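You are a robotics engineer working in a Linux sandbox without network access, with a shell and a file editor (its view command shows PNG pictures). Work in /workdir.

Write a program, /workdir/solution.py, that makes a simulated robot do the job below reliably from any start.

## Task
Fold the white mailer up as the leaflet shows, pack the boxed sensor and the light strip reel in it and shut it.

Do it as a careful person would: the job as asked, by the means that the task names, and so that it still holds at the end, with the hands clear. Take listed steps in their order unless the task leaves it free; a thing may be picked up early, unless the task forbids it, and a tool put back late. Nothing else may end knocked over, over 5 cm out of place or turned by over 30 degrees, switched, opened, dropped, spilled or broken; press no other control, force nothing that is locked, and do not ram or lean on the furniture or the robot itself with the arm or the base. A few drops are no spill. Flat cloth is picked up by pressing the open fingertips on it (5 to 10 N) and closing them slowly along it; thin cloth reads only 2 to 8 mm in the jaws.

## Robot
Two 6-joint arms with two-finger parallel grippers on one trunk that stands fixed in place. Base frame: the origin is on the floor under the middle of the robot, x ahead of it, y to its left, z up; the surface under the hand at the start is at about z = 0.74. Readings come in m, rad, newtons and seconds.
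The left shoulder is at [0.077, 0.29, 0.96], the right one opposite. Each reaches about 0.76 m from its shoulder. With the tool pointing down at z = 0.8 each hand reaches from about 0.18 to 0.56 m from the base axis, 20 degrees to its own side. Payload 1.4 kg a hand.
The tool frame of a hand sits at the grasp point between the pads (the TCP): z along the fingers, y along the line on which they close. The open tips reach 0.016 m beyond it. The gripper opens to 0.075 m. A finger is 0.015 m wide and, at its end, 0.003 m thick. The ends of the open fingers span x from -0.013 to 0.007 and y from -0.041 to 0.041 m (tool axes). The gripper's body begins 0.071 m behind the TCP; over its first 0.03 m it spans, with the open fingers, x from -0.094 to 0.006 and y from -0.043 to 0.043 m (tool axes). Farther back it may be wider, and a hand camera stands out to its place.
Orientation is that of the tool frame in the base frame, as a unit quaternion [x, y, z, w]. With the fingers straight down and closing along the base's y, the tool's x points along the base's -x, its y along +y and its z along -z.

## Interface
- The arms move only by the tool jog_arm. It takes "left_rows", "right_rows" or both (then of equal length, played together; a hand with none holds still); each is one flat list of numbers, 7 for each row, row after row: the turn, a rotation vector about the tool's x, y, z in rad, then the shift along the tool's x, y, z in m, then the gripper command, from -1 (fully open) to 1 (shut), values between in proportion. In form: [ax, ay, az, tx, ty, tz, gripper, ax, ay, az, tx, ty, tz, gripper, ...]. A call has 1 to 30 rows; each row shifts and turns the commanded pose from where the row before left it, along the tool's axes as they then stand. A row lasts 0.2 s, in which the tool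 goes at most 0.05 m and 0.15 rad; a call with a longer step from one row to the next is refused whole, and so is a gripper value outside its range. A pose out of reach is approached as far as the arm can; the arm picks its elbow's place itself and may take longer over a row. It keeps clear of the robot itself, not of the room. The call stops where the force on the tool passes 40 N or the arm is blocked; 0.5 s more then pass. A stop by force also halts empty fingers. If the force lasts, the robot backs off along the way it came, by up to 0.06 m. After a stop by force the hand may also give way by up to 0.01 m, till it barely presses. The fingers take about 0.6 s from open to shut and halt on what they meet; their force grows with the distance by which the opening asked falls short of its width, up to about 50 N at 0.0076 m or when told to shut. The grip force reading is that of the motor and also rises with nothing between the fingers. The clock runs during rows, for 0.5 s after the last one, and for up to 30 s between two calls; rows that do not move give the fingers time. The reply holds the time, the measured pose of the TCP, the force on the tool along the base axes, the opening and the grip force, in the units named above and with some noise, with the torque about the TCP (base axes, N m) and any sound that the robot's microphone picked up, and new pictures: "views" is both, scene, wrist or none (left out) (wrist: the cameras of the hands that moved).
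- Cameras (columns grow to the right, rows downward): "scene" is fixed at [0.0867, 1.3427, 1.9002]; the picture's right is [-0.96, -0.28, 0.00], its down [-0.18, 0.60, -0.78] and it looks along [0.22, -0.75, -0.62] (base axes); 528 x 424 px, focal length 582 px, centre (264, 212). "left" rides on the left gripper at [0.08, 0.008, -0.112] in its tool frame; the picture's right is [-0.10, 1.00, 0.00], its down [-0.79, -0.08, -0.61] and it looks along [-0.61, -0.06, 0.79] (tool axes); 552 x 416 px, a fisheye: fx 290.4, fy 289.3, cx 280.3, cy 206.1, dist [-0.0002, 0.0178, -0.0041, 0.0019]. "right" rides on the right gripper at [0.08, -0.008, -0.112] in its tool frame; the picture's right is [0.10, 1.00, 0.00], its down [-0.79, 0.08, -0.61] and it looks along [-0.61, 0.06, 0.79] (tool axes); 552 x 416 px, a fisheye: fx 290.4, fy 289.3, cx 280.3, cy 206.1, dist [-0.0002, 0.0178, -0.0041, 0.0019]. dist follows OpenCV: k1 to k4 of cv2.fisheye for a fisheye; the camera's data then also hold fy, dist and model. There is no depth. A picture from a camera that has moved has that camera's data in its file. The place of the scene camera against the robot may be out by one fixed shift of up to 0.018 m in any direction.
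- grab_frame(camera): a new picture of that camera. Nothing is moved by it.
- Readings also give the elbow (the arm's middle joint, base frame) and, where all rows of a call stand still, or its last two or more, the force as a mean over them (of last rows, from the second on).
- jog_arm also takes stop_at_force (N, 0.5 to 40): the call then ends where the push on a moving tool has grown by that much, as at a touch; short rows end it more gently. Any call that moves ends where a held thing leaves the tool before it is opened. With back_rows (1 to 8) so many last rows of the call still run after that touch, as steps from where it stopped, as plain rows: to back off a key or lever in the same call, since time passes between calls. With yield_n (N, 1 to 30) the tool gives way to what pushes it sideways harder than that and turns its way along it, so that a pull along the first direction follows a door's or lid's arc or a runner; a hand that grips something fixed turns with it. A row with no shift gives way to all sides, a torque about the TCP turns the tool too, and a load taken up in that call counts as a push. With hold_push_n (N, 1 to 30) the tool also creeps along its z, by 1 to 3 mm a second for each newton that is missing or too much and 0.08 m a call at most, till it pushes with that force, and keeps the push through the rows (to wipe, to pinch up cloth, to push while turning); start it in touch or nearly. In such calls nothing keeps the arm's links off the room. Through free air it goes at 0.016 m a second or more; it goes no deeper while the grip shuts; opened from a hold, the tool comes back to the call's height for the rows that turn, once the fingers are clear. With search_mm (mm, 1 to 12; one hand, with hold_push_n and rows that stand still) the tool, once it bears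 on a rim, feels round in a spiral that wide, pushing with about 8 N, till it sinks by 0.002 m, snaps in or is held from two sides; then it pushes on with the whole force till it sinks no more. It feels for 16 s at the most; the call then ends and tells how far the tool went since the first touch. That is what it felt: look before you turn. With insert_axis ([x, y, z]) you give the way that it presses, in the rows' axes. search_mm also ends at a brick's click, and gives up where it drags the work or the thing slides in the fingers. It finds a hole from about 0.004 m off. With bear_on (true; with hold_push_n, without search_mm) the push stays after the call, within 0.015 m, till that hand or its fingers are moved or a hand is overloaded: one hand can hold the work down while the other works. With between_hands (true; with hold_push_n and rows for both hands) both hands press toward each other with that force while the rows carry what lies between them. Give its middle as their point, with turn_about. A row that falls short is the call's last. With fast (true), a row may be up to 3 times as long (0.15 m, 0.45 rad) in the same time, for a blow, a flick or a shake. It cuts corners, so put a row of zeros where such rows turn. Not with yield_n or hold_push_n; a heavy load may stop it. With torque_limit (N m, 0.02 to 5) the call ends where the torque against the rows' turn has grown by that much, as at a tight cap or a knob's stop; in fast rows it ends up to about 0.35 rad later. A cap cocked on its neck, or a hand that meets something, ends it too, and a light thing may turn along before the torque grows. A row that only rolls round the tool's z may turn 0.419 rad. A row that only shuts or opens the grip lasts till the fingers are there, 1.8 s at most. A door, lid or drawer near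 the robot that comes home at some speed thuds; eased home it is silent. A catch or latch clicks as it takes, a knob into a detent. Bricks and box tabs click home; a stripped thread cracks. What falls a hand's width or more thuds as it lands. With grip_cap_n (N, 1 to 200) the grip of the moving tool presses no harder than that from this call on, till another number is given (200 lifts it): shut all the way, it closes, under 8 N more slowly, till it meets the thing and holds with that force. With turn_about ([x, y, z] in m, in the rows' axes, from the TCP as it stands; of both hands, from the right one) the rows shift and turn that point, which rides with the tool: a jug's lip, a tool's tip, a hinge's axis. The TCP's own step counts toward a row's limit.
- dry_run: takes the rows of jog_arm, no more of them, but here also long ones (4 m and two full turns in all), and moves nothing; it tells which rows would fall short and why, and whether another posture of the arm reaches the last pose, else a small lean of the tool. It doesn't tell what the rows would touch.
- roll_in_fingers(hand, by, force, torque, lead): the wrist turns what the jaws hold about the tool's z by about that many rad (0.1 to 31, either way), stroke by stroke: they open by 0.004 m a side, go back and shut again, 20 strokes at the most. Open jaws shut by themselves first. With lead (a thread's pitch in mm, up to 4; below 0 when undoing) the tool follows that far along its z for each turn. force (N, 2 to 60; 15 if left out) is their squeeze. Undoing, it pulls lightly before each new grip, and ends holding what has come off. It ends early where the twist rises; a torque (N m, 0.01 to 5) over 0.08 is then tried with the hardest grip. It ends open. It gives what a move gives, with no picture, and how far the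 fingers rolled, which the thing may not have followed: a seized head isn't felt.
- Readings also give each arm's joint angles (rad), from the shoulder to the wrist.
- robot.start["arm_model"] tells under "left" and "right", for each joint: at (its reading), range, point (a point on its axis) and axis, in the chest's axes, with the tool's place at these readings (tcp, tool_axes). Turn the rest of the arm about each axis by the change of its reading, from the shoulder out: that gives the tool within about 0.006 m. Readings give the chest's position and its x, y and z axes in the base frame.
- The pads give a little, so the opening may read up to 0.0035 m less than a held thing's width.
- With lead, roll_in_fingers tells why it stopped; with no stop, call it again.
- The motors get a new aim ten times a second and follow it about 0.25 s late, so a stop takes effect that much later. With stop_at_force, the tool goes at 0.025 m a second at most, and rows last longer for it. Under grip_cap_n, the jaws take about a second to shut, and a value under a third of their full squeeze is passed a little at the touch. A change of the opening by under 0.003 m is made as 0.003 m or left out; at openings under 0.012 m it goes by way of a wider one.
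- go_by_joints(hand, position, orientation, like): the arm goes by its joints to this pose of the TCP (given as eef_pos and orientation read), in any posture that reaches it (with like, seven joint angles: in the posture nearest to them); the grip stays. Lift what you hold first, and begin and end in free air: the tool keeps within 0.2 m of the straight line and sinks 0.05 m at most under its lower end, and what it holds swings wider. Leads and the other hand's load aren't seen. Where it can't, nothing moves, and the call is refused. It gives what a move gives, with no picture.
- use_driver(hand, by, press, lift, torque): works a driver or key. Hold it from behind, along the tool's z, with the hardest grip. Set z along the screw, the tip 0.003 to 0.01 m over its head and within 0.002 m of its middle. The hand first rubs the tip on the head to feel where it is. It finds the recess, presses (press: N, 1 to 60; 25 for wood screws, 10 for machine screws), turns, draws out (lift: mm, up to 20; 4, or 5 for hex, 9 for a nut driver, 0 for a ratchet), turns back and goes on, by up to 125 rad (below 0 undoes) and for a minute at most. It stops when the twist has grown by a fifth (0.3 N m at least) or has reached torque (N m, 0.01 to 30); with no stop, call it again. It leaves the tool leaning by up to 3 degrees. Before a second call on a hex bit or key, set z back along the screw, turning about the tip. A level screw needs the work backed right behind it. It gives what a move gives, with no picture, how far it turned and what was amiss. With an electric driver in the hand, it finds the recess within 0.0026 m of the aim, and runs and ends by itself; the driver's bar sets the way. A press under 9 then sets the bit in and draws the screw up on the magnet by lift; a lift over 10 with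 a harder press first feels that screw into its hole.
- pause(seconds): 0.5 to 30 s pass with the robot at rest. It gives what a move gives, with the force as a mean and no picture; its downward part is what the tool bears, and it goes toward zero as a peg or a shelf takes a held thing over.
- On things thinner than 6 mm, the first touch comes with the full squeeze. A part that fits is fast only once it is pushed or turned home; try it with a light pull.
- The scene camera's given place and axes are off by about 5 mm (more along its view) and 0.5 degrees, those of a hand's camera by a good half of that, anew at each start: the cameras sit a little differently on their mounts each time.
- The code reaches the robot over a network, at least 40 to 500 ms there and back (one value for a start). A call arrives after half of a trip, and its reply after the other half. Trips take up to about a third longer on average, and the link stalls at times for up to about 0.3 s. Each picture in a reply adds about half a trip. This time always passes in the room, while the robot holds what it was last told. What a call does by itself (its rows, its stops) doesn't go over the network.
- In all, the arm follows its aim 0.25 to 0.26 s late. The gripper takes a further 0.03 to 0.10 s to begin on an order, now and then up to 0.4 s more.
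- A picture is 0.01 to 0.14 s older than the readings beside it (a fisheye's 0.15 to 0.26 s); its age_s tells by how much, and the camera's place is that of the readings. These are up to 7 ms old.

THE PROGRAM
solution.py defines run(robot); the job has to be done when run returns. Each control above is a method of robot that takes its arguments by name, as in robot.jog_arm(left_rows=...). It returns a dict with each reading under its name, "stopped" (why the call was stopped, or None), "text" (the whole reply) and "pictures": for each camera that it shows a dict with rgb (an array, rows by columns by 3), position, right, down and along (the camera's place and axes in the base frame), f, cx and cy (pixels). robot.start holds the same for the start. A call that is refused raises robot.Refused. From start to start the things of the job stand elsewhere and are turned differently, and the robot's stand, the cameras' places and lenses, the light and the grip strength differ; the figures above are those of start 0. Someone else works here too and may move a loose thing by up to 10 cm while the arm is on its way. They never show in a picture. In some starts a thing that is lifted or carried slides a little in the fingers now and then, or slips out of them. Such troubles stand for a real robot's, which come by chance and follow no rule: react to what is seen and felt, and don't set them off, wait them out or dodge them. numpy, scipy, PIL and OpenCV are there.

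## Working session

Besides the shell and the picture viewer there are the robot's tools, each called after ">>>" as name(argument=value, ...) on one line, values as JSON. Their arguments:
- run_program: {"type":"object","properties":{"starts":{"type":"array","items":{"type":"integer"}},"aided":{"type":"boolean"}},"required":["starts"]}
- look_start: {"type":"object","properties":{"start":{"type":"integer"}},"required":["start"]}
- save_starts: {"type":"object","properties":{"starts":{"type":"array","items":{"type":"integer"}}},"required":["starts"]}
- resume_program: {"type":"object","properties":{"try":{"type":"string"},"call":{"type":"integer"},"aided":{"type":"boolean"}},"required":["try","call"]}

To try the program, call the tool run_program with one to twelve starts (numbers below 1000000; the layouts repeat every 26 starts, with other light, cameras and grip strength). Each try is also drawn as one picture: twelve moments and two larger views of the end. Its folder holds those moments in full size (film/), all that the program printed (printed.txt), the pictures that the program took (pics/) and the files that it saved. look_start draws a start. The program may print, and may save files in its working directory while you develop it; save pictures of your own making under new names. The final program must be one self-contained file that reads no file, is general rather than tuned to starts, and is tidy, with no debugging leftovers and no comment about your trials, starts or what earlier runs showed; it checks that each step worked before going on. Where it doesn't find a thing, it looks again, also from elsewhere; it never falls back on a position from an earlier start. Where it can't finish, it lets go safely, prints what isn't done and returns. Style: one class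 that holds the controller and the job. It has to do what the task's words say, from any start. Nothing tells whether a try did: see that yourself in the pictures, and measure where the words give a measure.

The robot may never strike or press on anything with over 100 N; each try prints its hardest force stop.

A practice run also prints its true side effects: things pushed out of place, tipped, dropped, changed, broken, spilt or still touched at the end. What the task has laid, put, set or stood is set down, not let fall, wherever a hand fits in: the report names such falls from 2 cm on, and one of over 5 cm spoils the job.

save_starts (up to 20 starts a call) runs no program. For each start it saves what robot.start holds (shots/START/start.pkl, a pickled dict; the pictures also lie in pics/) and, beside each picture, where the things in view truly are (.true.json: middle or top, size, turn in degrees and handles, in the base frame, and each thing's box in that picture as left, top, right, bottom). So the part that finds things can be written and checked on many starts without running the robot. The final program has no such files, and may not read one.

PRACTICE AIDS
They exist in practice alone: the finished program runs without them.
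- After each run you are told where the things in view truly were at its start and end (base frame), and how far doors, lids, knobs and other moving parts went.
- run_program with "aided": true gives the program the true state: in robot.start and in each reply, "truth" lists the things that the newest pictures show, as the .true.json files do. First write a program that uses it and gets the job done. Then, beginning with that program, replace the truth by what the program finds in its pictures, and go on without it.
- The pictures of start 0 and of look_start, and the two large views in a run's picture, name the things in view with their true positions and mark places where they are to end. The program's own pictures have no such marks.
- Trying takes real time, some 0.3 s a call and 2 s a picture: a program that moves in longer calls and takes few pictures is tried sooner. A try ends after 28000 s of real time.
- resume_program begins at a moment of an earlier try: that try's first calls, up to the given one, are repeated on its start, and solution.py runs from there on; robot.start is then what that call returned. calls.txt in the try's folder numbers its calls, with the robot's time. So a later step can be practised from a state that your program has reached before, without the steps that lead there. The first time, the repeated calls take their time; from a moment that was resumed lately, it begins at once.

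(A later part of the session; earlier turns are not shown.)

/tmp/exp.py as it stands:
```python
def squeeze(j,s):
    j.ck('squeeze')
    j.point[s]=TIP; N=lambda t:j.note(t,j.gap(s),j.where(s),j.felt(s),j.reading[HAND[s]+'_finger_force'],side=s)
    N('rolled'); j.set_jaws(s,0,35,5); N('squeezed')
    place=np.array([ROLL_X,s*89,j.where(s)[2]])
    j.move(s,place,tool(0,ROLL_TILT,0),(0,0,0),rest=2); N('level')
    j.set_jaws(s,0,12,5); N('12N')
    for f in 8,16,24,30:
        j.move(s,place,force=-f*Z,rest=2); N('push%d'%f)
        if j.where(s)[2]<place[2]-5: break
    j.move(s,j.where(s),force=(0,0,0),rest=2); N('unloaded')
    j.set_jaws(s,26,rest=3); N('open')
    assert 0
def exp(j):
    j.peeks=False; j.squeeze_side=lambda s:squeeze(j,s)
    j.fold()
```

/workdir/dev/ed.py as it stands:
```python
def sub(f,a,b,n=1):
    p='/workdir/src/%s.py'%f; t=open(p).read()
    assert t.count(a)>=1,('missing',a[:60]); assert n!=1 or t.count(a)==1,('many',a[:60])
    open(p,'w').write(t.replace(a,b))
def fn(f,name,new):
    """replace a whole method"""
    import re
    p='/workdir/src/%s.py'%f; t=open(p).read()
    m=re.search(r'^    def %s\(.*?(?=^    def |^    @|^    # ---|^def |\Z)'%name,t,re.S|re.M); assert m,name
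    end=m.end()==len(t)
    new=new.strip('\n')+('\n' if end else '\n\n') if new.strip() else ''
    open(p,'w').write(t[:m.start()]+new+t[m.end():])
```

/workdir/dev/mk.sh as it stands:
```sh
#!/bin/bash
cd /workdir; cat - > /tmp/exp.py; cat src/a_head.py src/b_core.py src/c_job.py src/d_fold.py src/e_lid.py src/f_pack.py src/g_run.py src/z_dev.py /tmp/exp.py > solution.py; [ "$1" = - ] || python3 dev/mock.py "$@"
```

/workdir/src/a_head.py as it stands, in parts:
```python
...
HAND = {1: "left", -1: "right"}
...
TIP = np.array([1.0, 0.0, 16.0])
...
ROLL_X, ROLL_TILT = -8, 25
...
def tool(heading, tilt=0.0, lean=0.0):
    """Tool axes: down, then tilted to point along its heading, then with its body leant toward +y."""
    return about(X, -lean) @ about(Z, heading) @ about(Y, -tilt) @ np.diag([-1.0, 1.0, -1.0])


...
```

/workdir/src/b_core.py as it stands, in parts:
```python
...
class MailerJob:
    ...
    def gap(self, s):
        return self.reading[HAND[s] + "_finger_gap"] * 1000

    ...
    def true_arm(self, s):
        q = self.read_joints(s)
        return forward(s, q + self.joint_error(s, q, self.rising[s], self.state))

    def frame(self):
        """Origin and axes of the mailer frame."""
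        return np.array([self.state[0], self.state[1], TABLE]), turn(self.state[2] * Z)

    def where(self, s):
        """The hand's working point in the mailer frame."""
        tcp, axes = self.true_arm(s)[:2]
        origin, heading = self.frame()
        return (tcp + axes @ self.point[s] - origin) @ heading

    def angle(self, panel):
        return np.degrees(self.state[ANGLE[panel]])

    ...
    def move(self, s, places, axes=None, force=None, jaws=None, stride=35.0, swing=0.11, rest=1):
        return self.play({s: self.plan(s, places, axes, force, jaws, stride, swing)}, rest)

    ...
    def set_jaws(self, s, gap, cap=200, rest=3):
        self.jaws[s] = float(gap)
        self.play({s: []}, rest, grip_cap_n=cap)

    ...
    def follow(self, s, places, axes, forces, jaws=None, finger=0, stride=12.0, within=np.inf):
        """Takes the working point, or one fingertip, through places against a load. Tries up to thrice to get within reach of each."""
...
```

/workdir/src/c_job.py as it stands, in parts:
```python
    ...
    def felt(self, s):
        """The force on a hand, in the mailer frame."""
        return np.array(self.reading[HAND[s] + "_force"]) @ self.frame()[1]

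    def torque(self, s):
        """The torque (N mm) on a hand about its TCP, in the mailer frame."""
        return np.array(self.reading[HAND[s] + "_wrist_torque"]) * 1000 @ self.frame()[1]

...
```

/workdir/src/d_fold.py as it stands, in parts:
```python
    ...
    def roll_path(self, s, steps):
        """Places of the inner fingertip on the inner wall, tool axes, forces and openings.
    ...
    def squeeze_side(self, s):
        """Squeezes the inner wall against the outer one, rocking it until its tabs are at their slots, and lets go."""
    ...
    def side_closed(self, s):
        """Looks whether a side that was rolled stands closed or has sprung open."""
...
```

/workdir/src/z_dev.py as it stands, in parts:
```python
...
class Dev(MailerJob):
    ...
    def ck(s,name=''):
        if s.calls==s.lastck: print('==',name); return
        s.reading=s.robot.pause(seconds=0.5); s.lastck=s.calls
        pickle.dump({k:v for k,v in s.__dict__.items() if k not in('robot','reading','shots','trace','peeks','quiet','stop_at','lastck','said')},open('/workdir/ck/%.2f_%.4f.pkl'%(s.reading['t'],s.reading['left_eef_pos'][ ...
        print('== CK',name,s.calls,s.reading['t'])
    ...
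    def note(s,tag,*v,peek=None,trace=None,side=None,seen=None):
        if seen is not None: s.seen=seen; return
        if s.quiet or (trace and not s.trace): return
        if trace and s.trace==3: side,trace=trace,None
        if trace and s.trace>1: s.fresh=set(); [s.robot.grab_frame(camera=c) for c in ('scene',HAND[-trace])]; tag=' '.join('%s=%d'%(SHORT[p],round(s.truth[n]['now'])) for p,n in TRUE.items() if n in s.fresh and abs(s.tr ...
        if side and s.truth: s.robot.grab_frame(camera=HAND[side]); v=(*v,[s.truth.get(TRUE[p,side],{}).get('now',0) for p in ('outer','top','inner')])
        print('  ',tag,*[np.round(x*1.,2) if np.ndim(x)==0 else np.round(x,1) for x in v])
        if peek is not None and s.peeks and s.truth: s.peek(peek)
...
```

>>> resume_program(try="084_start1", call=305, aided=true)

```text
start 1: the program ran to its end; ended at 531 s after 38 calls; force stops 0; side effects: kit mailer left back ear is still touched; picture: runs/085_start1/film.png
truly, at the start (base frame, m): white mailer middle [0.456, 0.085, 0.741], turned -97.0 degrees; boxed sensor middle [0.395, 0.417, 0.749], turned -142.0 degrees; white mailer inside top [0.46, 0.084, 0.743], turned -97.0 degrees; light strip reel middle [0.539, -0.174, 0.748], turned -31.0 degrees; white mailer left front ear middle [0.383, 0.209, 0.741], turned to -0.0 degrees (shut 90.0, open 0.0); white mailer left inner wall middle [0.478, 0.278, 0.741], turned to 0.0 degrees (shut 90.0, open 0.0); white mailer right inner wall middle [0.433, -0.108, 0.741], turned to 0.0 degrees (shut 90.0, open 0.0); white mailer left wall top middle [0.474, 0.244, 0.741], turned to 0.0 degrees (shut 90.0, open 0.0); white mailer right wall top middle [0.437, -0.074, 0.741], turned to 0.0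 degrees (shut 90.0, open 0.0); white mailer left outer wall middle [0.47, 0.209, 0.741], turned to -0.0 degrees (shut 90.0, open 0.0)
truly, at the end (base frame, m): white mailer middle [0.413, 0.003, 0.742], turned -92.0 degrees; boxed sensor middle [0.395, 0.417, 0.749], turned -142.0 degrees; white mailer inside top [0.417, 0.003, 0.743], turned -92.0 degrees; light strip reel middle [0.497, -0.362, 0.748], turned -31.0 degrees; white mailer left back ear middle [0.452, 0.09, 0.775], turned to 94.7 degrees (shut 90.0, open 0.0); white mailer left front ear middle [0.384, 0.096, 0.772], turned to 86.4 degrees (shut 90.0, open 0.0); white mailer left outer wall middle [0.417, 0.128, 0.742], turned to 0.8 degrees (shut 90.0, open 0.0); white mailer right inner wall middle [0.409, -0.159, 0.813], turned to 20.6 degrees (shut 90.0, open 0.0); white mailer left wall top middle [0.418, 0.163, 0.743], turned to 0.9 degrees (shut 90.0, open 0.0); white mailer left lid wing middle [0.489, 0.107, 0.859], turned to 5.3 degrees (shut 90.0, open 0.0); white mailer back wall middle [0.475, 0.002, 0.773], turned to 81.0 degrees (shut 90.0, open 0.0); white mailer right wall top middle [0.409, -0.141, 0.784], turned to 1.3 degrees (shut 90.0, open 0.0); white mailer front wall middle [0.357, 0.005, 0.773], turned to 90.0 degrees (shut 90.0, open 0.0); white mailer left inner wall middle [0.419, 0.196, 0.753], turned to 18.7 degrees (shut 90.0, open 0.0); white mailer lid middle [0.488, 0.001, 0.858], turned to 0.2 degrees (shut 90.0, open 0.0); white mailer right lid wing middle [0.485, -0.104, 0.858], turned to 0.1 degrees (shut 90.0, open 0.0)
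truly, parts that move: white mailer left front ear turns from 90 (shut) to 0 (open) degrees: -0 at the start, -76.8 to 156.8 on the way, 86.4 at the end; white mailer left inner wall turns from 90 (shut) to 0 (open) degrees: 0 at the start, 0 to 45.1 on the way, 18.7 at the end; white mailer right inner wall turns from 90 (shut) to 0 (open) degrees: 0 at the start, 0 to 49.8 on the way, 20.6 at the end; white mailer left wall top turns from 90 (shut) to 0 (open) degrees: 0 at the start, -0.1 to 8.1 on the way, 0.9 at the end; white mailer right wall top turns from 90 (shut) to 0 (open) degrees: 0 at the start, 0 to 6 on the way, 1.3 at the end; white mailer left outer wall turns from 90 (shut) to 0 (open) degrees: -0 at the start, -0.5 to 1.9 on the way, 0.8 at the end; white mailer front wall turns from 90 (shut) to 0 (open) degrees: 0 at the start, 0 to 160.7 on the way, 90 at the end; white mailer right front ear turns from 90 (shut) to 0 (open) degrees: -0 at the start, -76.8 to 156.1 on the way, 86.3 at the end
== fold_front
== fold_back
== fold_ears(-1)
== fold_ears(1)
== fold_side(-1)
   drag 1.15 1.0 [  0 137   0] [   0 -137    0]
   expected [411.4   0.4] 0.59
  #0 Llook F=92 B=63 Lfe=87 Lbe=78 Li=19 Lw=5 Rfe=86 Rbe=74 Ri=21 | 414 -1 1.1 d [5 7] 0.9
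  #1 Rlook  | 415 1 1.3 d [4 5] 0.7
  #2 Llook  | 414 1 1.3 d [5 5] 0.7
   gap 2.4
  #3 Rlook B=80 Lbe=93 | 410 2 -0.1 d [5 3] 0.1
   land 0.5 [-0.9 -1.4  9.5]
   hover [  -4.1 -234.9    0.5] [1.  0.3 0. ]
   peak
  #4 Rlook  | 406 2 -1.8 d [7 4] -0.2
ne 1851, in f
    s.ck(name)
    ~~~~^^^^^^
  File "solution.py", line 1812, in ck
    pickle.dump({k:v for k,v in s.__dict__.items() if k not in('robot','reading','shots','trace','peeks','quiet','stop_at','lastck','said')},open('/workdir/ck/%.2f_%.4f.pkl'%(s.reading['t'],s.reading['left_eef_pos'][0]),'wb'))
    ~~~~~~~~~~~^^^^^^^^^^^^^^^^^^^^^^^^^^^^^^^^^^^^^^^^^^^^^^^^^^^^^^^^^^^^^^^^^^^^^^^^^^^^^^^^^^^^^^^^^^^^^^^^^^^^^^^^^^^^^^^^^^^^^^^^^^^^^^^^^^^^^^^^^^^^^^^^^^^^^^^^^^^^^^^^^^^^^^^^^^^^^^^^^^^^^^^^^^^^^^^^^^^^^^^^^^^^^^^^^^^
AttributeError: Can't get local object 'exp.<locals>.<lambda>'
```

```bash
cd /workdir; ls -t ck | head -1; rm ck/$(ls -t ck | head -1); python3 - <<'E'
exec(open('/workdir/dev/ed.py').read())
sub('z_dev',"for k,v in s.__dict__.items() if k not in(","for k,v in s.__dict__.items() if not callable(v) and k not in(")
E
cp /tmp/exp.py /tmp/e1.py; dev/mk.sh - < /tmp/e1.py
```

```text
531.20_0.4282.pkl
```

>>> resume_program(try="084_start1", call=305, aided=true)

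```text
start 1: the program ran to its end; ended at 574 s after 76 calls; force stops 0; side effects: kit mailer left back ear is still touched; kit mailer right inner is still touched; picture: runs/086_start1/film.png
truly, at the start (base frame, m): white mailer middle [0.456, 0.085, 0.741], turned -97.0 degrees; boxed sensor middle [0.395, 0.417, 0.749], turned -142.0 degrees; white mailer inside top [0.46, 0.084, 0.743], turned -97.0 degrees; light strip reel middle [0.539, -0.174, 0.748], turned -31.0 degrees; white mailer left front ear middle [0.383, 0.209, 0.741], turned to -0.0 degrees (shut 90.0, open 0.0); white mailer left inner wall middle [0.478, 0.278, 0.741], turned to 0.0 degrees (shut 90.0, open 0.0); white mailer right inner wall middle [0.433, -0.108, 0.741], turned to 0.0 degrees (shut 90.0, open 0.0); white mailer left wall top middle [0.474, 0.244, 0.741], turned to 0.0 degrees (shut 90.0, open 0.0); white mailer right wall top middle [0.437, -0.074, 0.741], turned to 0.0 degrees (shut 90.0, open 0.0); white mailer left outer wall middle [0.47, 0.209, 0.741], turned to -0.0 degrees (shut 90.0, open 0.0)
truly, at the end (base frame, m): white mailer middle [0.412, 0.008, 0.741], turned -93.0 degrees; boxed sensor middle [0.395, 0.417, 0.749], turned -142.0 degrees; white mailer inside top [0.416, 0.008, 0.743], turned -93.0 degrees; light strip reel middle [0.497, -0.362, 0.748], turned -31.0 degrees; white mailer right front ear middle [0.375, -0.08, 0.772], turned to 89.5 degrees (shut 90.0, open 0.0); white mailer right outer wall middle [0.407, -0.086, 0.773], turned to 89.3 degrees (shut 90.0, open 0.0); white mailer right inner wall middle [0.407, -0.073, 0.778], turned to 105.6 degrees (shut 90.0, open 0.0); white mailer left back ear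 middle [0.453, 0.092, 0.775], turned to 96.9 degrees (shut 90.0, open 0.0); white mailer right wall top middle [0.407, -0.083, 0.806], turned to 61.9 degrees (shut 90.0, open 0.0); white mailer left front ear middle [0.386, 0.101, 0.772], turned to 86.4 degrees (shut 90.0, open 0.0); white mailer right back ear middle [0.443, -0.084, 0.775], turned to 89.4 degrees (shut 90.0, open 0.0); white mailer left outer wall middle [0.42, 0.133, 0.742], turned to 0.7 degrees (shut 90.0, open 0.0); white mailer left wall top middle [0.422, 0.167, 0.742], turned to 0.9 degrees (shut 90.0, open 0.0); white mailer left lid wing middle [0.489, 0.108, 0.859], turned to 5.3 degrees (shut 90.0, open 0.0); white mailer front wall middle [0.356, 0.011, 0.773], turned to 89.6 degrees (shut 90.0, open 0.0); white mailer back wall middle [0.473, 0.004, 0.773], turned to 82.1 degrees (shut 90.0, open 0.0)
truly, parts that move: white mailer left front ear turns from 90 (shut) to 0 (open) degrees: -0 at the start, -0 to 86.7 on the way, 86.4 at the end; white mailer left inner wall turns from 90 (shut) to 0 (open) degrees: 0 at the start, 0 to 18.7 on the way, 18.7 at the end; white mailer right inner wall turns from 90 (shut) to 0 (open) degrees: 0 at the start, 0 to 116.9 on the way, 105.6 at the end; white mailer left wall top turns from 90 (shut) to 0 (open) degrees: 0 at the start, 0 to 1 on the way, 0.9 at the end; white mailer right wall top turns from 90 (shut) to 0 (open) degrees: 0 at the start, 0 to 77.8 on the way, 61.9 at the end; white mailer left outer wall turns from 90 (shut) to 0 (open) degrees: -0 at the start, -0 to 1.4 on the way, 0.7 at the end; white mailer right front ear turns from 90 (shut) to 0 (open) degrees: 86 at the start, 85.9 to 90 on the way, 89.5 at the end;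 white mailer right outer wall turns from 90 (shut) to 0 (open) degrees: -0 at the start, -0 to 90.4 on the way, 89.3 at the end
== fold_front
== fold_back
== fold_ears(-1)
== fold_ears(1)
== fold_side(-1)
   drag 1.15 1.0 [  0 137   0] [   0 -137    0]
   expected [411.2   0.4] 0.49
  #0 Llook F=92 B=63 Lfe=87 Lbe=78 Li=19 Lw=5 Rfe=86 Rbe=74 Ri=21 | 413 -1 1.1 d [6 7] 0.9
  #1 Rlook  | 414 1 1.3 d [5 5] 0.7
  #2 Llook  | 414 1 1.3 d [5 5] 0.7
   gap 2.4
  #3 Rlook B=80 Lbe=94 | 409 4 -1.4 d [4 3] 0.4
   land 0.29 [-0.7 -2.  10.8]
   hover [  -4.6 -234.8    0.4] [ 1.8 -0.7 -0.3]
   peak
  #4 Rlook  | 404 5 -2.9 d [7 4] -0.1
== CK roll_side(-1) 345 534.1
== CK squeeze 362 556.5
   rolled 25.2 [ -8.3 -80.2  19.2] [-1.7 -1.9  0.6] 0.9 [88.9 74.  90.2]
   squeezed 9.2 [ -8.2 -85.6  19.1] [-1.9 -3.4  2.2] 33.5 [ 90.4  67.3 112.6]
   level 8.5 [ -7.6 -86.9  19.2] [ 0.9  3.3 -1.9] 38.1 [ 90.2  63.4 116.4]
   12N 8.5 [ -7.6 -87.   19.2] [ 1.4  2.9 -2. ] 38.4 [ 90.2  63.3 116.5]
   push8 8.5 [ -8.8 -87.   18.2] [0.8 4.7 5.3] 38.8 [ 90.2  63.  116.8]
   push16 8.7 [-10.1 -87.6  16.9] [ 3.9  4.8 13. ] 39.2 [ 90.2  62.9 116.9]
   push24 8.7 [-13.8 -90.   14.5] [ 1.4  3.3 19. ] 38.9 [ 90.2  62.9 116.9]
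   push30 8.7 [-14.2 -90.   13.3] [ 2.3  4.6 23.4] 38.7 [ 90.2  62.9 116.9]
   unloaded 9.0 [ -8.5 -85.8  18.8] [ 2.4  1.2 -1.5] 12.0 [ 90.3  62.9 116.9]
   open 26.0 [ -8.9 -83.8  19.1] [ 2.2  2.2 -0.8] 0.1 [ 89.3  61.9 105.6]
ASSERT
```

```bash
cd /workdir; cat > /tmp/e1.py <<'E'
def roll(j,s):
    raising = [(j.angle(("outer", s)) - 14, 0, 20, 16, 68, 0, 0), (56, 2, 22, 15, 66, 2, 0), (72, 2, 22, 15, 60, 2.2, 20), (89, 4, 23, 15, 52, 2.5, 45)]
    bending = [(90, top, inner, 14, 45, force, 45) for top, inner, force in ((10, 28, 6), (20, 31, 10), (38, 33, 12),(62,35,13))]
    places, axes, forces, gaps = j.roll_path(s, raising + bending)
    j.point[s] = TIP
    j.move(s, [(ROLL_X, s * 250, j.where(s)[2]), places[0] - 50 * axes[0][:, 2], places[0]], axes[0], jaws=0)
    j.trace=3
    j.follow(s, places[1:], axes[1:], forces[1:], gaps[1:], finger=-s)
    for st in (90,90,38,14,45,13,45),(90,98,42,14,45,13,45),(90,98,50,16,45,15,45):
        (p,),(a,),(f,),_=j.roll_path(s,[st]); j.move(s,p,a,f,stride=6,rest=1); j.note('deep',p,p-j.where(s),j.felt(s),side=s)
    sweeping = [(90, *step, None) for step in ((72, 25, 18, 38, 2), (68, 24, 34, 26, 1.5), (68, 24, 50, 18, 1.5), (86, 29, 50, 15, 2),(97, 39, 49, 11, 2.5), (97, 56, 48, 5, 2), (97, 66, 47, -3, 1))]
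    j.follow(s, *j.roll_path(s, sweeping), finger=-s); j.trace=0
def exp(j):
    j.peeks=False; roll(j,-1); j.ck('squeeze'); j.squeeze_side(-1); print(j.side_closed(-1))
E
dev/mk.sh - < /tmp/e1.py
```

```text
(no output)
```

>>> resume_program(try="086_start1", call=345, aided=true)

```text
start 1: the program ran to its end; ended at 576 s after 46 calls; force stops 0; side effects: kit mailer left back ear is still touched; picture: runs/087_start1/film.png
truly, at the start (base frame, m): white mailer middle [0.456, 0.085, 0.741], turned -97.0 degrees; boxed sensor middle [0.395, 0.417, 0.749], turned -142.0 degrees; white mailer inside top [0.46, 0.084, 0.743], turned -97.0 degrees; light strip reel middle [0.539, -0.174, 0.748], turned -31.0 degrees; white mailer left front ear middle [0.383, 0.209, 0.741], turned to -0.0 degrees (shut 90.0, open 0.0); white mailer left inner wall middle [0.478, 0.278, 0.741], turned to 0.0 degrees (shut 90.0, open 0.0); white mailer right inner wall middle [0.433, -0.108, 0.741], turned to 0.0 degrees (shut 90.0, open 0.0); white mailer left wall top middle [0.474, 0.244, 0.741], turned to 0.0 degrees (shut 90.0, open 0.0); white mailer right wall top middle [0.437, -0.074, 0.741], turned to 0.0 degrees (shut 90.0, open 0.0); white mailer left outer wall middle [0.47, 0.209, 0.741], turned to -0.0 degrees (shut 90.0, open 0.0)
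truly, at the end (base frame, m): white mailer middle [0.412, 0.008, 0.742], turned -94.0 degrees; boxed sensor middle [0.395, 0.417, 0.749], turned -142.0 degrees; white mailer inside top [0.416, 0.008, 0.743], turned -94.0 degrees; light strip reel middle [0.497, -0.362, 0.748], turned -31.0 degrees; white mailer left back ear middle [0.454, 0.092, 0.775], turned to 97.2 degrees (shut 90.0, open 0.0); white mailer left front ear middle [0.387, 0.102, 0.772], turned to 86.4 degrees (shut 90.0, open 0.0); white mailer left outer wall middle [0.421, 0.133, 0.742], turned to 0.6 degrees (shut 90.0, open 0.0); white mailer right inner wall middle [0.406, -0.094, 0.807], turned to 64.9 degrees (shut 90.0, open 0.0); white mailer right wall top middle [0.404, -0.124, 0.794], turned to 45.3 degrees (shut 90.0, open 0.0); white mailer left wall top middle [0.423, 0.168, 0.742], turned to 0.9 degrees (shut 90.0, open 0.0); white mailer right lid wing middle [0.477, -0.102, 0.859], turned to 0.1 degrees (shut 90.0, open 0.0); white mailer left lid wing middle [0.489, 0.109, 0.859], turned to 5.3 degrees (shut 90.0, open 0.0); white mailer right front ear middle [0.375, -0.081, 0.772], turned to 86.4 degrees (shut 90.0, open 0.0); white mailer back wall middle [0.473, 0.004, 0.773], turned to 82.5 degrees (shut 90.0, open 0.0); white mailer right outer wall middle [0.405, -0.105, 0.766], turned to 51.1 degrees (shut 90.0, open 0.0); white mailer right back ear middle [0.442, -0.088, 0.775], turned to 80.7 degrees (shut 90.0, open 0.0)
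truly, parts that move: white mailer left front ear turns from 90 (shut) to 0 (open) degrees: -0 at the start, -0 to 86.7 on the way, 86.4 at the end; white mailer left inner wall turns from 90 (shut) to 0 (open) degrees: 0 at the start, 0 to 18.7 on the way, 18.7 at the end; white mailer right inner wall turns from 90 (shut) to 0 (open) degrees: 0 at the start, 0 to 111.9 on the way, 64.9 at the end; white mailer left wall top turns from 90 (shut) to 0 (open) degrees: 0 at the start, 0 to 1 on the way, 0.9 at the end; white mailer right wall top turns from 90 (shut) to 0 (open) degrees: 0 at the start, 0 to 79.5 on the way, 45.3 at the end; white mailer left outer wall turns from 90 (shut) to 0 (open) degrees: -0 at the start, -0 to 1.4 on the way, 0.6 at the end; white mailer right front ear turns from 90 (shut) to 0 (open) degrees: 86 at the start, 85.9 to 90.1 on the way, 86.4 at the end; white mailer right outer wall turns from 90 (shut) to 0 (open) degrees: -0 at the start, -0 to 90.4 on the way, 51.1 at the end
   follow [  -8.  -136.2   74. ] [ 2.8 -2.9 -6.2] [0.  2.  0.3] [59.5  1.2 20.9]
   follow [  -8.  -114.5   83. ] [-0.2 -1.3 -2.3] [ 0.5  2.1 -1.4] [73.1  1.8 22.4]
   follow [ -8.  -88.8  85.4] [ 2.3 -1.8 -3.9] [ 0.5  2.  -2.6] [89.2  3.4 25.7]
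   follow [ -8.  -84.6  83.2] [ 1.4 -0.9  0.6] [ 1.1  4.8 -6. ] [90.4  8.9 34.6]
   follow [ -8.  -81.   80.9] [ 2.6 -1.2  4.6] [ 1.1  6.  -9.9] [90.4 23.2 45.9]
   follow [ -8.  -76.3  75.9] [ 2.5  3.3 11.3] [  0.7   2.2 -12. ] [86.4 74.4 46. ]
   follow [ -8.  -73.1  67.5] [1.2 8.9 9.6] [ -0.2  -4.7 -10.9] [87.8 77.6 54.7]
   deep [ -8.  -74.4  57.1] [1.2 8.1 1.4] [-2.6  5.1 14. ] [87.9 78.9 55.6]
   deep [ -8.  -76.3  53.9] [ 0.5  6.5 -2. ] [-2.3  5.6 12.9] [87.9 79.2 55.6]
   deep [ -8.  -76.7  50.9] [ 0.2  6.7 -4.1] [-3.1  7.6 15. ] [87.9 79.5 55.3]
   follow [ -8.  -68.7  65.9] [-0.6  2.   0.1] [ 0.  0. -2.] [86.1 69.3 41.1]
   follow [ -8.  -52.9  67.4] [ 1.7 -0.9  1.5] [ 0.2  0.7 -1.9] [85.3 65.1 39.1]
   follow [ -8.  -36.9  66.8] [1.  2.3 1.2] [ 0.1  0.2 -1.4] [83.5 64.5 39.4]
   follow [ -8.  -40.5  45.3] [ 1.4 -0.7 -2.4] [ 0.2  0.6 -2.1] [85.1 63.5 58.2]
   follow [ -8.  -51.3  29.5] [-0.1 -2.5 -0. ] [ 0.8  1.  -3.7] [89.8 69.2 70.4]
   follow [ -8.  -63.3  21.7] [ 1.1 -4.8 -1.7] [ 0.7  0.6 -2.7] [88.5 78.4 75.3]
   follow [ -8.  -71.2  19.2] [ 0.3 -2.9  0.9] [ 0.9  0.1 -2. ] [88.9 76.7 87.6]
== CK squeeze 381 565.0
   squeezed 9.2 [ -8.3 -85.1  19.3] [ 90.4  68.  111.9]
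   leant 9.5 [ -9.  -85.7  17.5] [ 90.4  68.7 111.3]
   !! 387 ["right hand out of reach, approached as far as the arm can: row 1 (row 1: the arm can't take that pose from this posture; short by 0.0 m and 0.087 rad)"]
   open 26.5 [ -6.4 -85.4  19.9] [ 89.3  67.  103.3]
  #1 Rlook F=89 B=82 Lfe=86 Lbe=97 Lw=5 Rfe=86 Rbe=81(88)! Ro=51 Rt=45(55)! Ri=65(55)! | 412 9 -4.3 d [0 2] 0.3
False
DONE
```

```bash
cd /workdir; cat > /tmp/e1.py <<'E'
def exp(j):
    s=-1; j.peeks=False
    j.point[s]=TIP; N=lambda t:j.note(t,j.gap(s),j.where(s),j.felt(s),j.torque(s)[0],np.degrees(np.arcsin((j.frame()[1].T@j.true_arm(s)[1])[1,2])),j.reading[HAND[s]+'_finger_force'],side=s)
    j.set_jaws(s,0,35,5); N('squeezed')
    z=j.where(s)[2]
    for g,lean,f in (0,8,10),(14,14,18),(18,19,20),(22,24,22),(26,28,24):
        j.point[s]=TIP-s*max(g,9)/2*Y
        j.move(s,(ROLL_X,s*85,z),tool(0,ROLL_TILT,-s*lean),-f*Z,g,swing=0.04,rest=2); N('g%d'%g)
    j.move(s,(ROLL_X,s*83,z),tool(0,ROLL_TILT,-s*10),(0,0,0),30,rest=2); N('unloaded')
    j.point[s]=TIP
    j.move(s,(ROLL_X,s*90,z+3),tool(0,ROLL_TILT,0),(0,0,0),30,rest=2); N('open')
E
dev/mk.sh - < /tmp/e1.py
```

```text
(no output)
```

>>> resume_program(try="086_start1", call=362, aided=true)

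```text
start 1: the program ran to its end; ended at 572 s after 16 calls; force stops 0; side effects: kit mailer left back ear is still touched; kit mailer right side is still touched; kit mailer right inner is still touched; picture: runs/088_start1/film.png
truly, at the start (base frame, m): white mailer middle [0.456, 0.085, 0.741], turned -97.0 degrees; boxed sensor middle [0.395, 0.417, 0.749], turned -142.0 degrees; white mailer inside top [0.46, 0.084, 0.743], turned -97.0 degrees; light strip reel middle [0.539, -0.174, 0.748], turned -31.0 degrees; white mailer left front ear middle [0.383, 0.209, 0.741], turned to -0.0 degrees (shut 90.0, open 0.0); white mailer left inner wall middle [0.478, 0.278, 0.741], turned to 0.0 degrees (shut 90.0, open 0.0); white mailer right inner wall middle [0.433, -0.108, 0.741], turned to 0.0 degrees (shut 90.0, open 0.0); white mailer left wall top middle [0.474, 0.244, 0.741], turned to 0.0 degrees (shut 90.0, open 0.0); white mailer right wall top middle [0.437, -0.074, 0.741], turned to 0.0 degrees (shut 90.0, open 0.0); white mailer left outer wall middle [0.47, 0.209, 0.741], turned to -0.0 degrees (shut 90.0, open 0.0)
truly, at the end (base frame, m): white mailer middle [0.429, -0.009, 0.742], turned -83.0 degrees; boxed sensor middle [0.395, 0.417, 0.749], turned -142.0 degrees; light strip reel middle [0.497, -0.362, 0.748], turned -31.0 degrees; white mailer left back ear middle [0.454, 0.086, 0.775], turned to 85.6 degrees (shut 90.0, open 0.0); white mailer right wall top middle [0.443, -0.118, 0.805], turned to 44.2 degrees (shut 90.0, open 0.0); white mailer left front ear middle [0.385, 0.081, 0.773], turned to 78.9 degrees (shut 90.0, open 0.0); white mailer right front ear middle [0.408, -0.104, 0.773],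 turned to 87.6 degrees (shut 90.0, open 0.0); white mailer right inner wall middle [0.439, -0.086, 0.804], turned to 70.2 degrees (shut 90.0, open 0.0); white mailer left outer wall middle [0.415, 0.115, 0.742], turned to 0.7 degrees (shut 90.0, open 0.0); white mailer right outer wall middle [0.442, -0.111, 0.772], turned to 73.4 degrees (shut 90.0, open 0.0); white mailer left wall top middle [0.41, 0.149, 0.742], turned to 0.9 degrees (shut 90.0, open 0.0); white mailer right back ear middle [0.476, -0.096, 0.775], turned to 86.1 degrees (shut 90.0, open 0.0); white mailer left lid wing middle [0.486, 0.103, 0.859], turned to 5.3 degrees (shut 90.0, open 0.0); white mailer left inner wall middle [0.407, 0.181, 0.753], turned to 18.7 degrees (shut 90.0, open 0.0); white mailer back wall middle [0.49, -0.002, 0.773], turned to 82.4 degrees (shut 90.0, open 0.0); white mailer front wall middle [0.372, -0.016, 0.773], turned to 87.4 degrees (shut 90.0, open 0.0)
truly, parts that move: white mailer left front ear turns from 90 (shut) to 0 (open) degrees: -0 at the start, -0 to 86.4 on the way, 78.9 at the end; white mailer left inner wall turns from 90 (shut) to 0 (open) degrees: 0 at the start, 0 to 18.7 on the way, 18.7 at the end; white mailer right inner wall turns from 90 (shut) to 0 (open) degrees: 0 at the start, 0 to 112.3 on the way, 70.2 at the end; white mailer left wall top turns from 90 (shut) to 0 (open) degrees: 0 at the start, 0 to 0.9 on the way, 0.9 at the end; white mailer right wall top turns from 90 (shut) to 0 (open) degrees: 0 at the start, 0 to 77.8 on the way, 44.2 at the end; white mailer left outer wall turns from 90 (shut) to 0 (open) degrees: -0 at the start, -0 to 0.8 on the way, 0.7 at the end; white mailer left back ear turns from 90 (shut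) to 0 (open) degrees: 96.1 at the start, 85.5 to 97 on the way, 85.6 at the end; white mailer left lid wing turns from 90 (shut) to 0 (open) degrees: 5.3 at the start, 5.3 to 5.3 on the way, 5.3 at the end
   squeezed 9.2 [ -8.6 -85.7  19.2] [-1.4 -3.7  2.5] 743.11 -3.32 33.5 [ 90.4  67.7 112.3]
   !! 365 ['right hand out of reach, approached as far as the arm can: row 3 (row 3: the arm would meet the other arm; short by 0.01 m and 0.035 rad)']
   g0 9.7 [ -8.5 -81.5  18.3] [-4.4 -6.1  8.3] 1388.85 -4.46 35.6 [ 90.4  68.3 111.6]
   !! 367 ['right hand out of reach, approached as far as the arm can: row 1 (row 1: the arm would meet the other arm; short by 0.009 m and 0.052 rad)']
   g14 9.7 [ -8.4 -79.   18.1] [-3.5 -7.   7.6] 1367.7 -4.58 36.4 [ 90.4  68.4 111.6]
   g18 18.9 [-17.3 -78.9   5.8] [ 0.5 -0.4  1.4] 61.95 -6.02 0.1 [ 90.   67.2 111. ]
   !! 371 ['right hand out of reach, approached as far as the arm can: row 2 (row 2: the arm would meet the other arm; short by 0.003 m and 0.017 rad)']
   g22 21.9 [-17.1 -78.8   5.5] [-0.1 -0.5  1.9] 80.91 -6.47 0.2 [ 89.9  67.2 111. ]
   !! 373 ['right hand out of reach, approached as far as the arm can: row 1 (row 1: the arm would meet the other arm; short by 0.004 m and 0.017 rad)']
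   g26 24.8 [-17.3 -77.9   5.5] [-0.4 -0.4  2.9] 70.42 -6.79 0.2 [ 89.9  67.2 111. ]
   unloaded 29.1 [  10.6 -100.8   68.3] [1.9 1.2 0.7] 8.46 5.65 1.2 [76.5 44.7 72.8]
   open 29.1 [   9.9 -116.3   65.7] [ 2.4  0.8 -0.6] -60.94 13.16 0.7 [73.4 44.2 70.2]
DONE
```

```bash
cd /workdir; ls; wc -l src/*; ls runs | tail -15
```

```text
ck
dev
old
pics
runs
shots
solution.py
src
start0
   235 src/a_head.py
   462 src/b_core.py
   338 src/c_job.py
   366 src/d_fold.py
   126 src/e_lid.py
   199 src/f_pack.py
    46 src/g_run.py
    98 src/z_dev.py
  1870 total
080_start11
081_start0
081_start3
082_start0
083_start0
084_start1
084_start15
084_start18
084_start22
084_start4
084_start8
085_start1
086_start1
087_start1
088_start1
```

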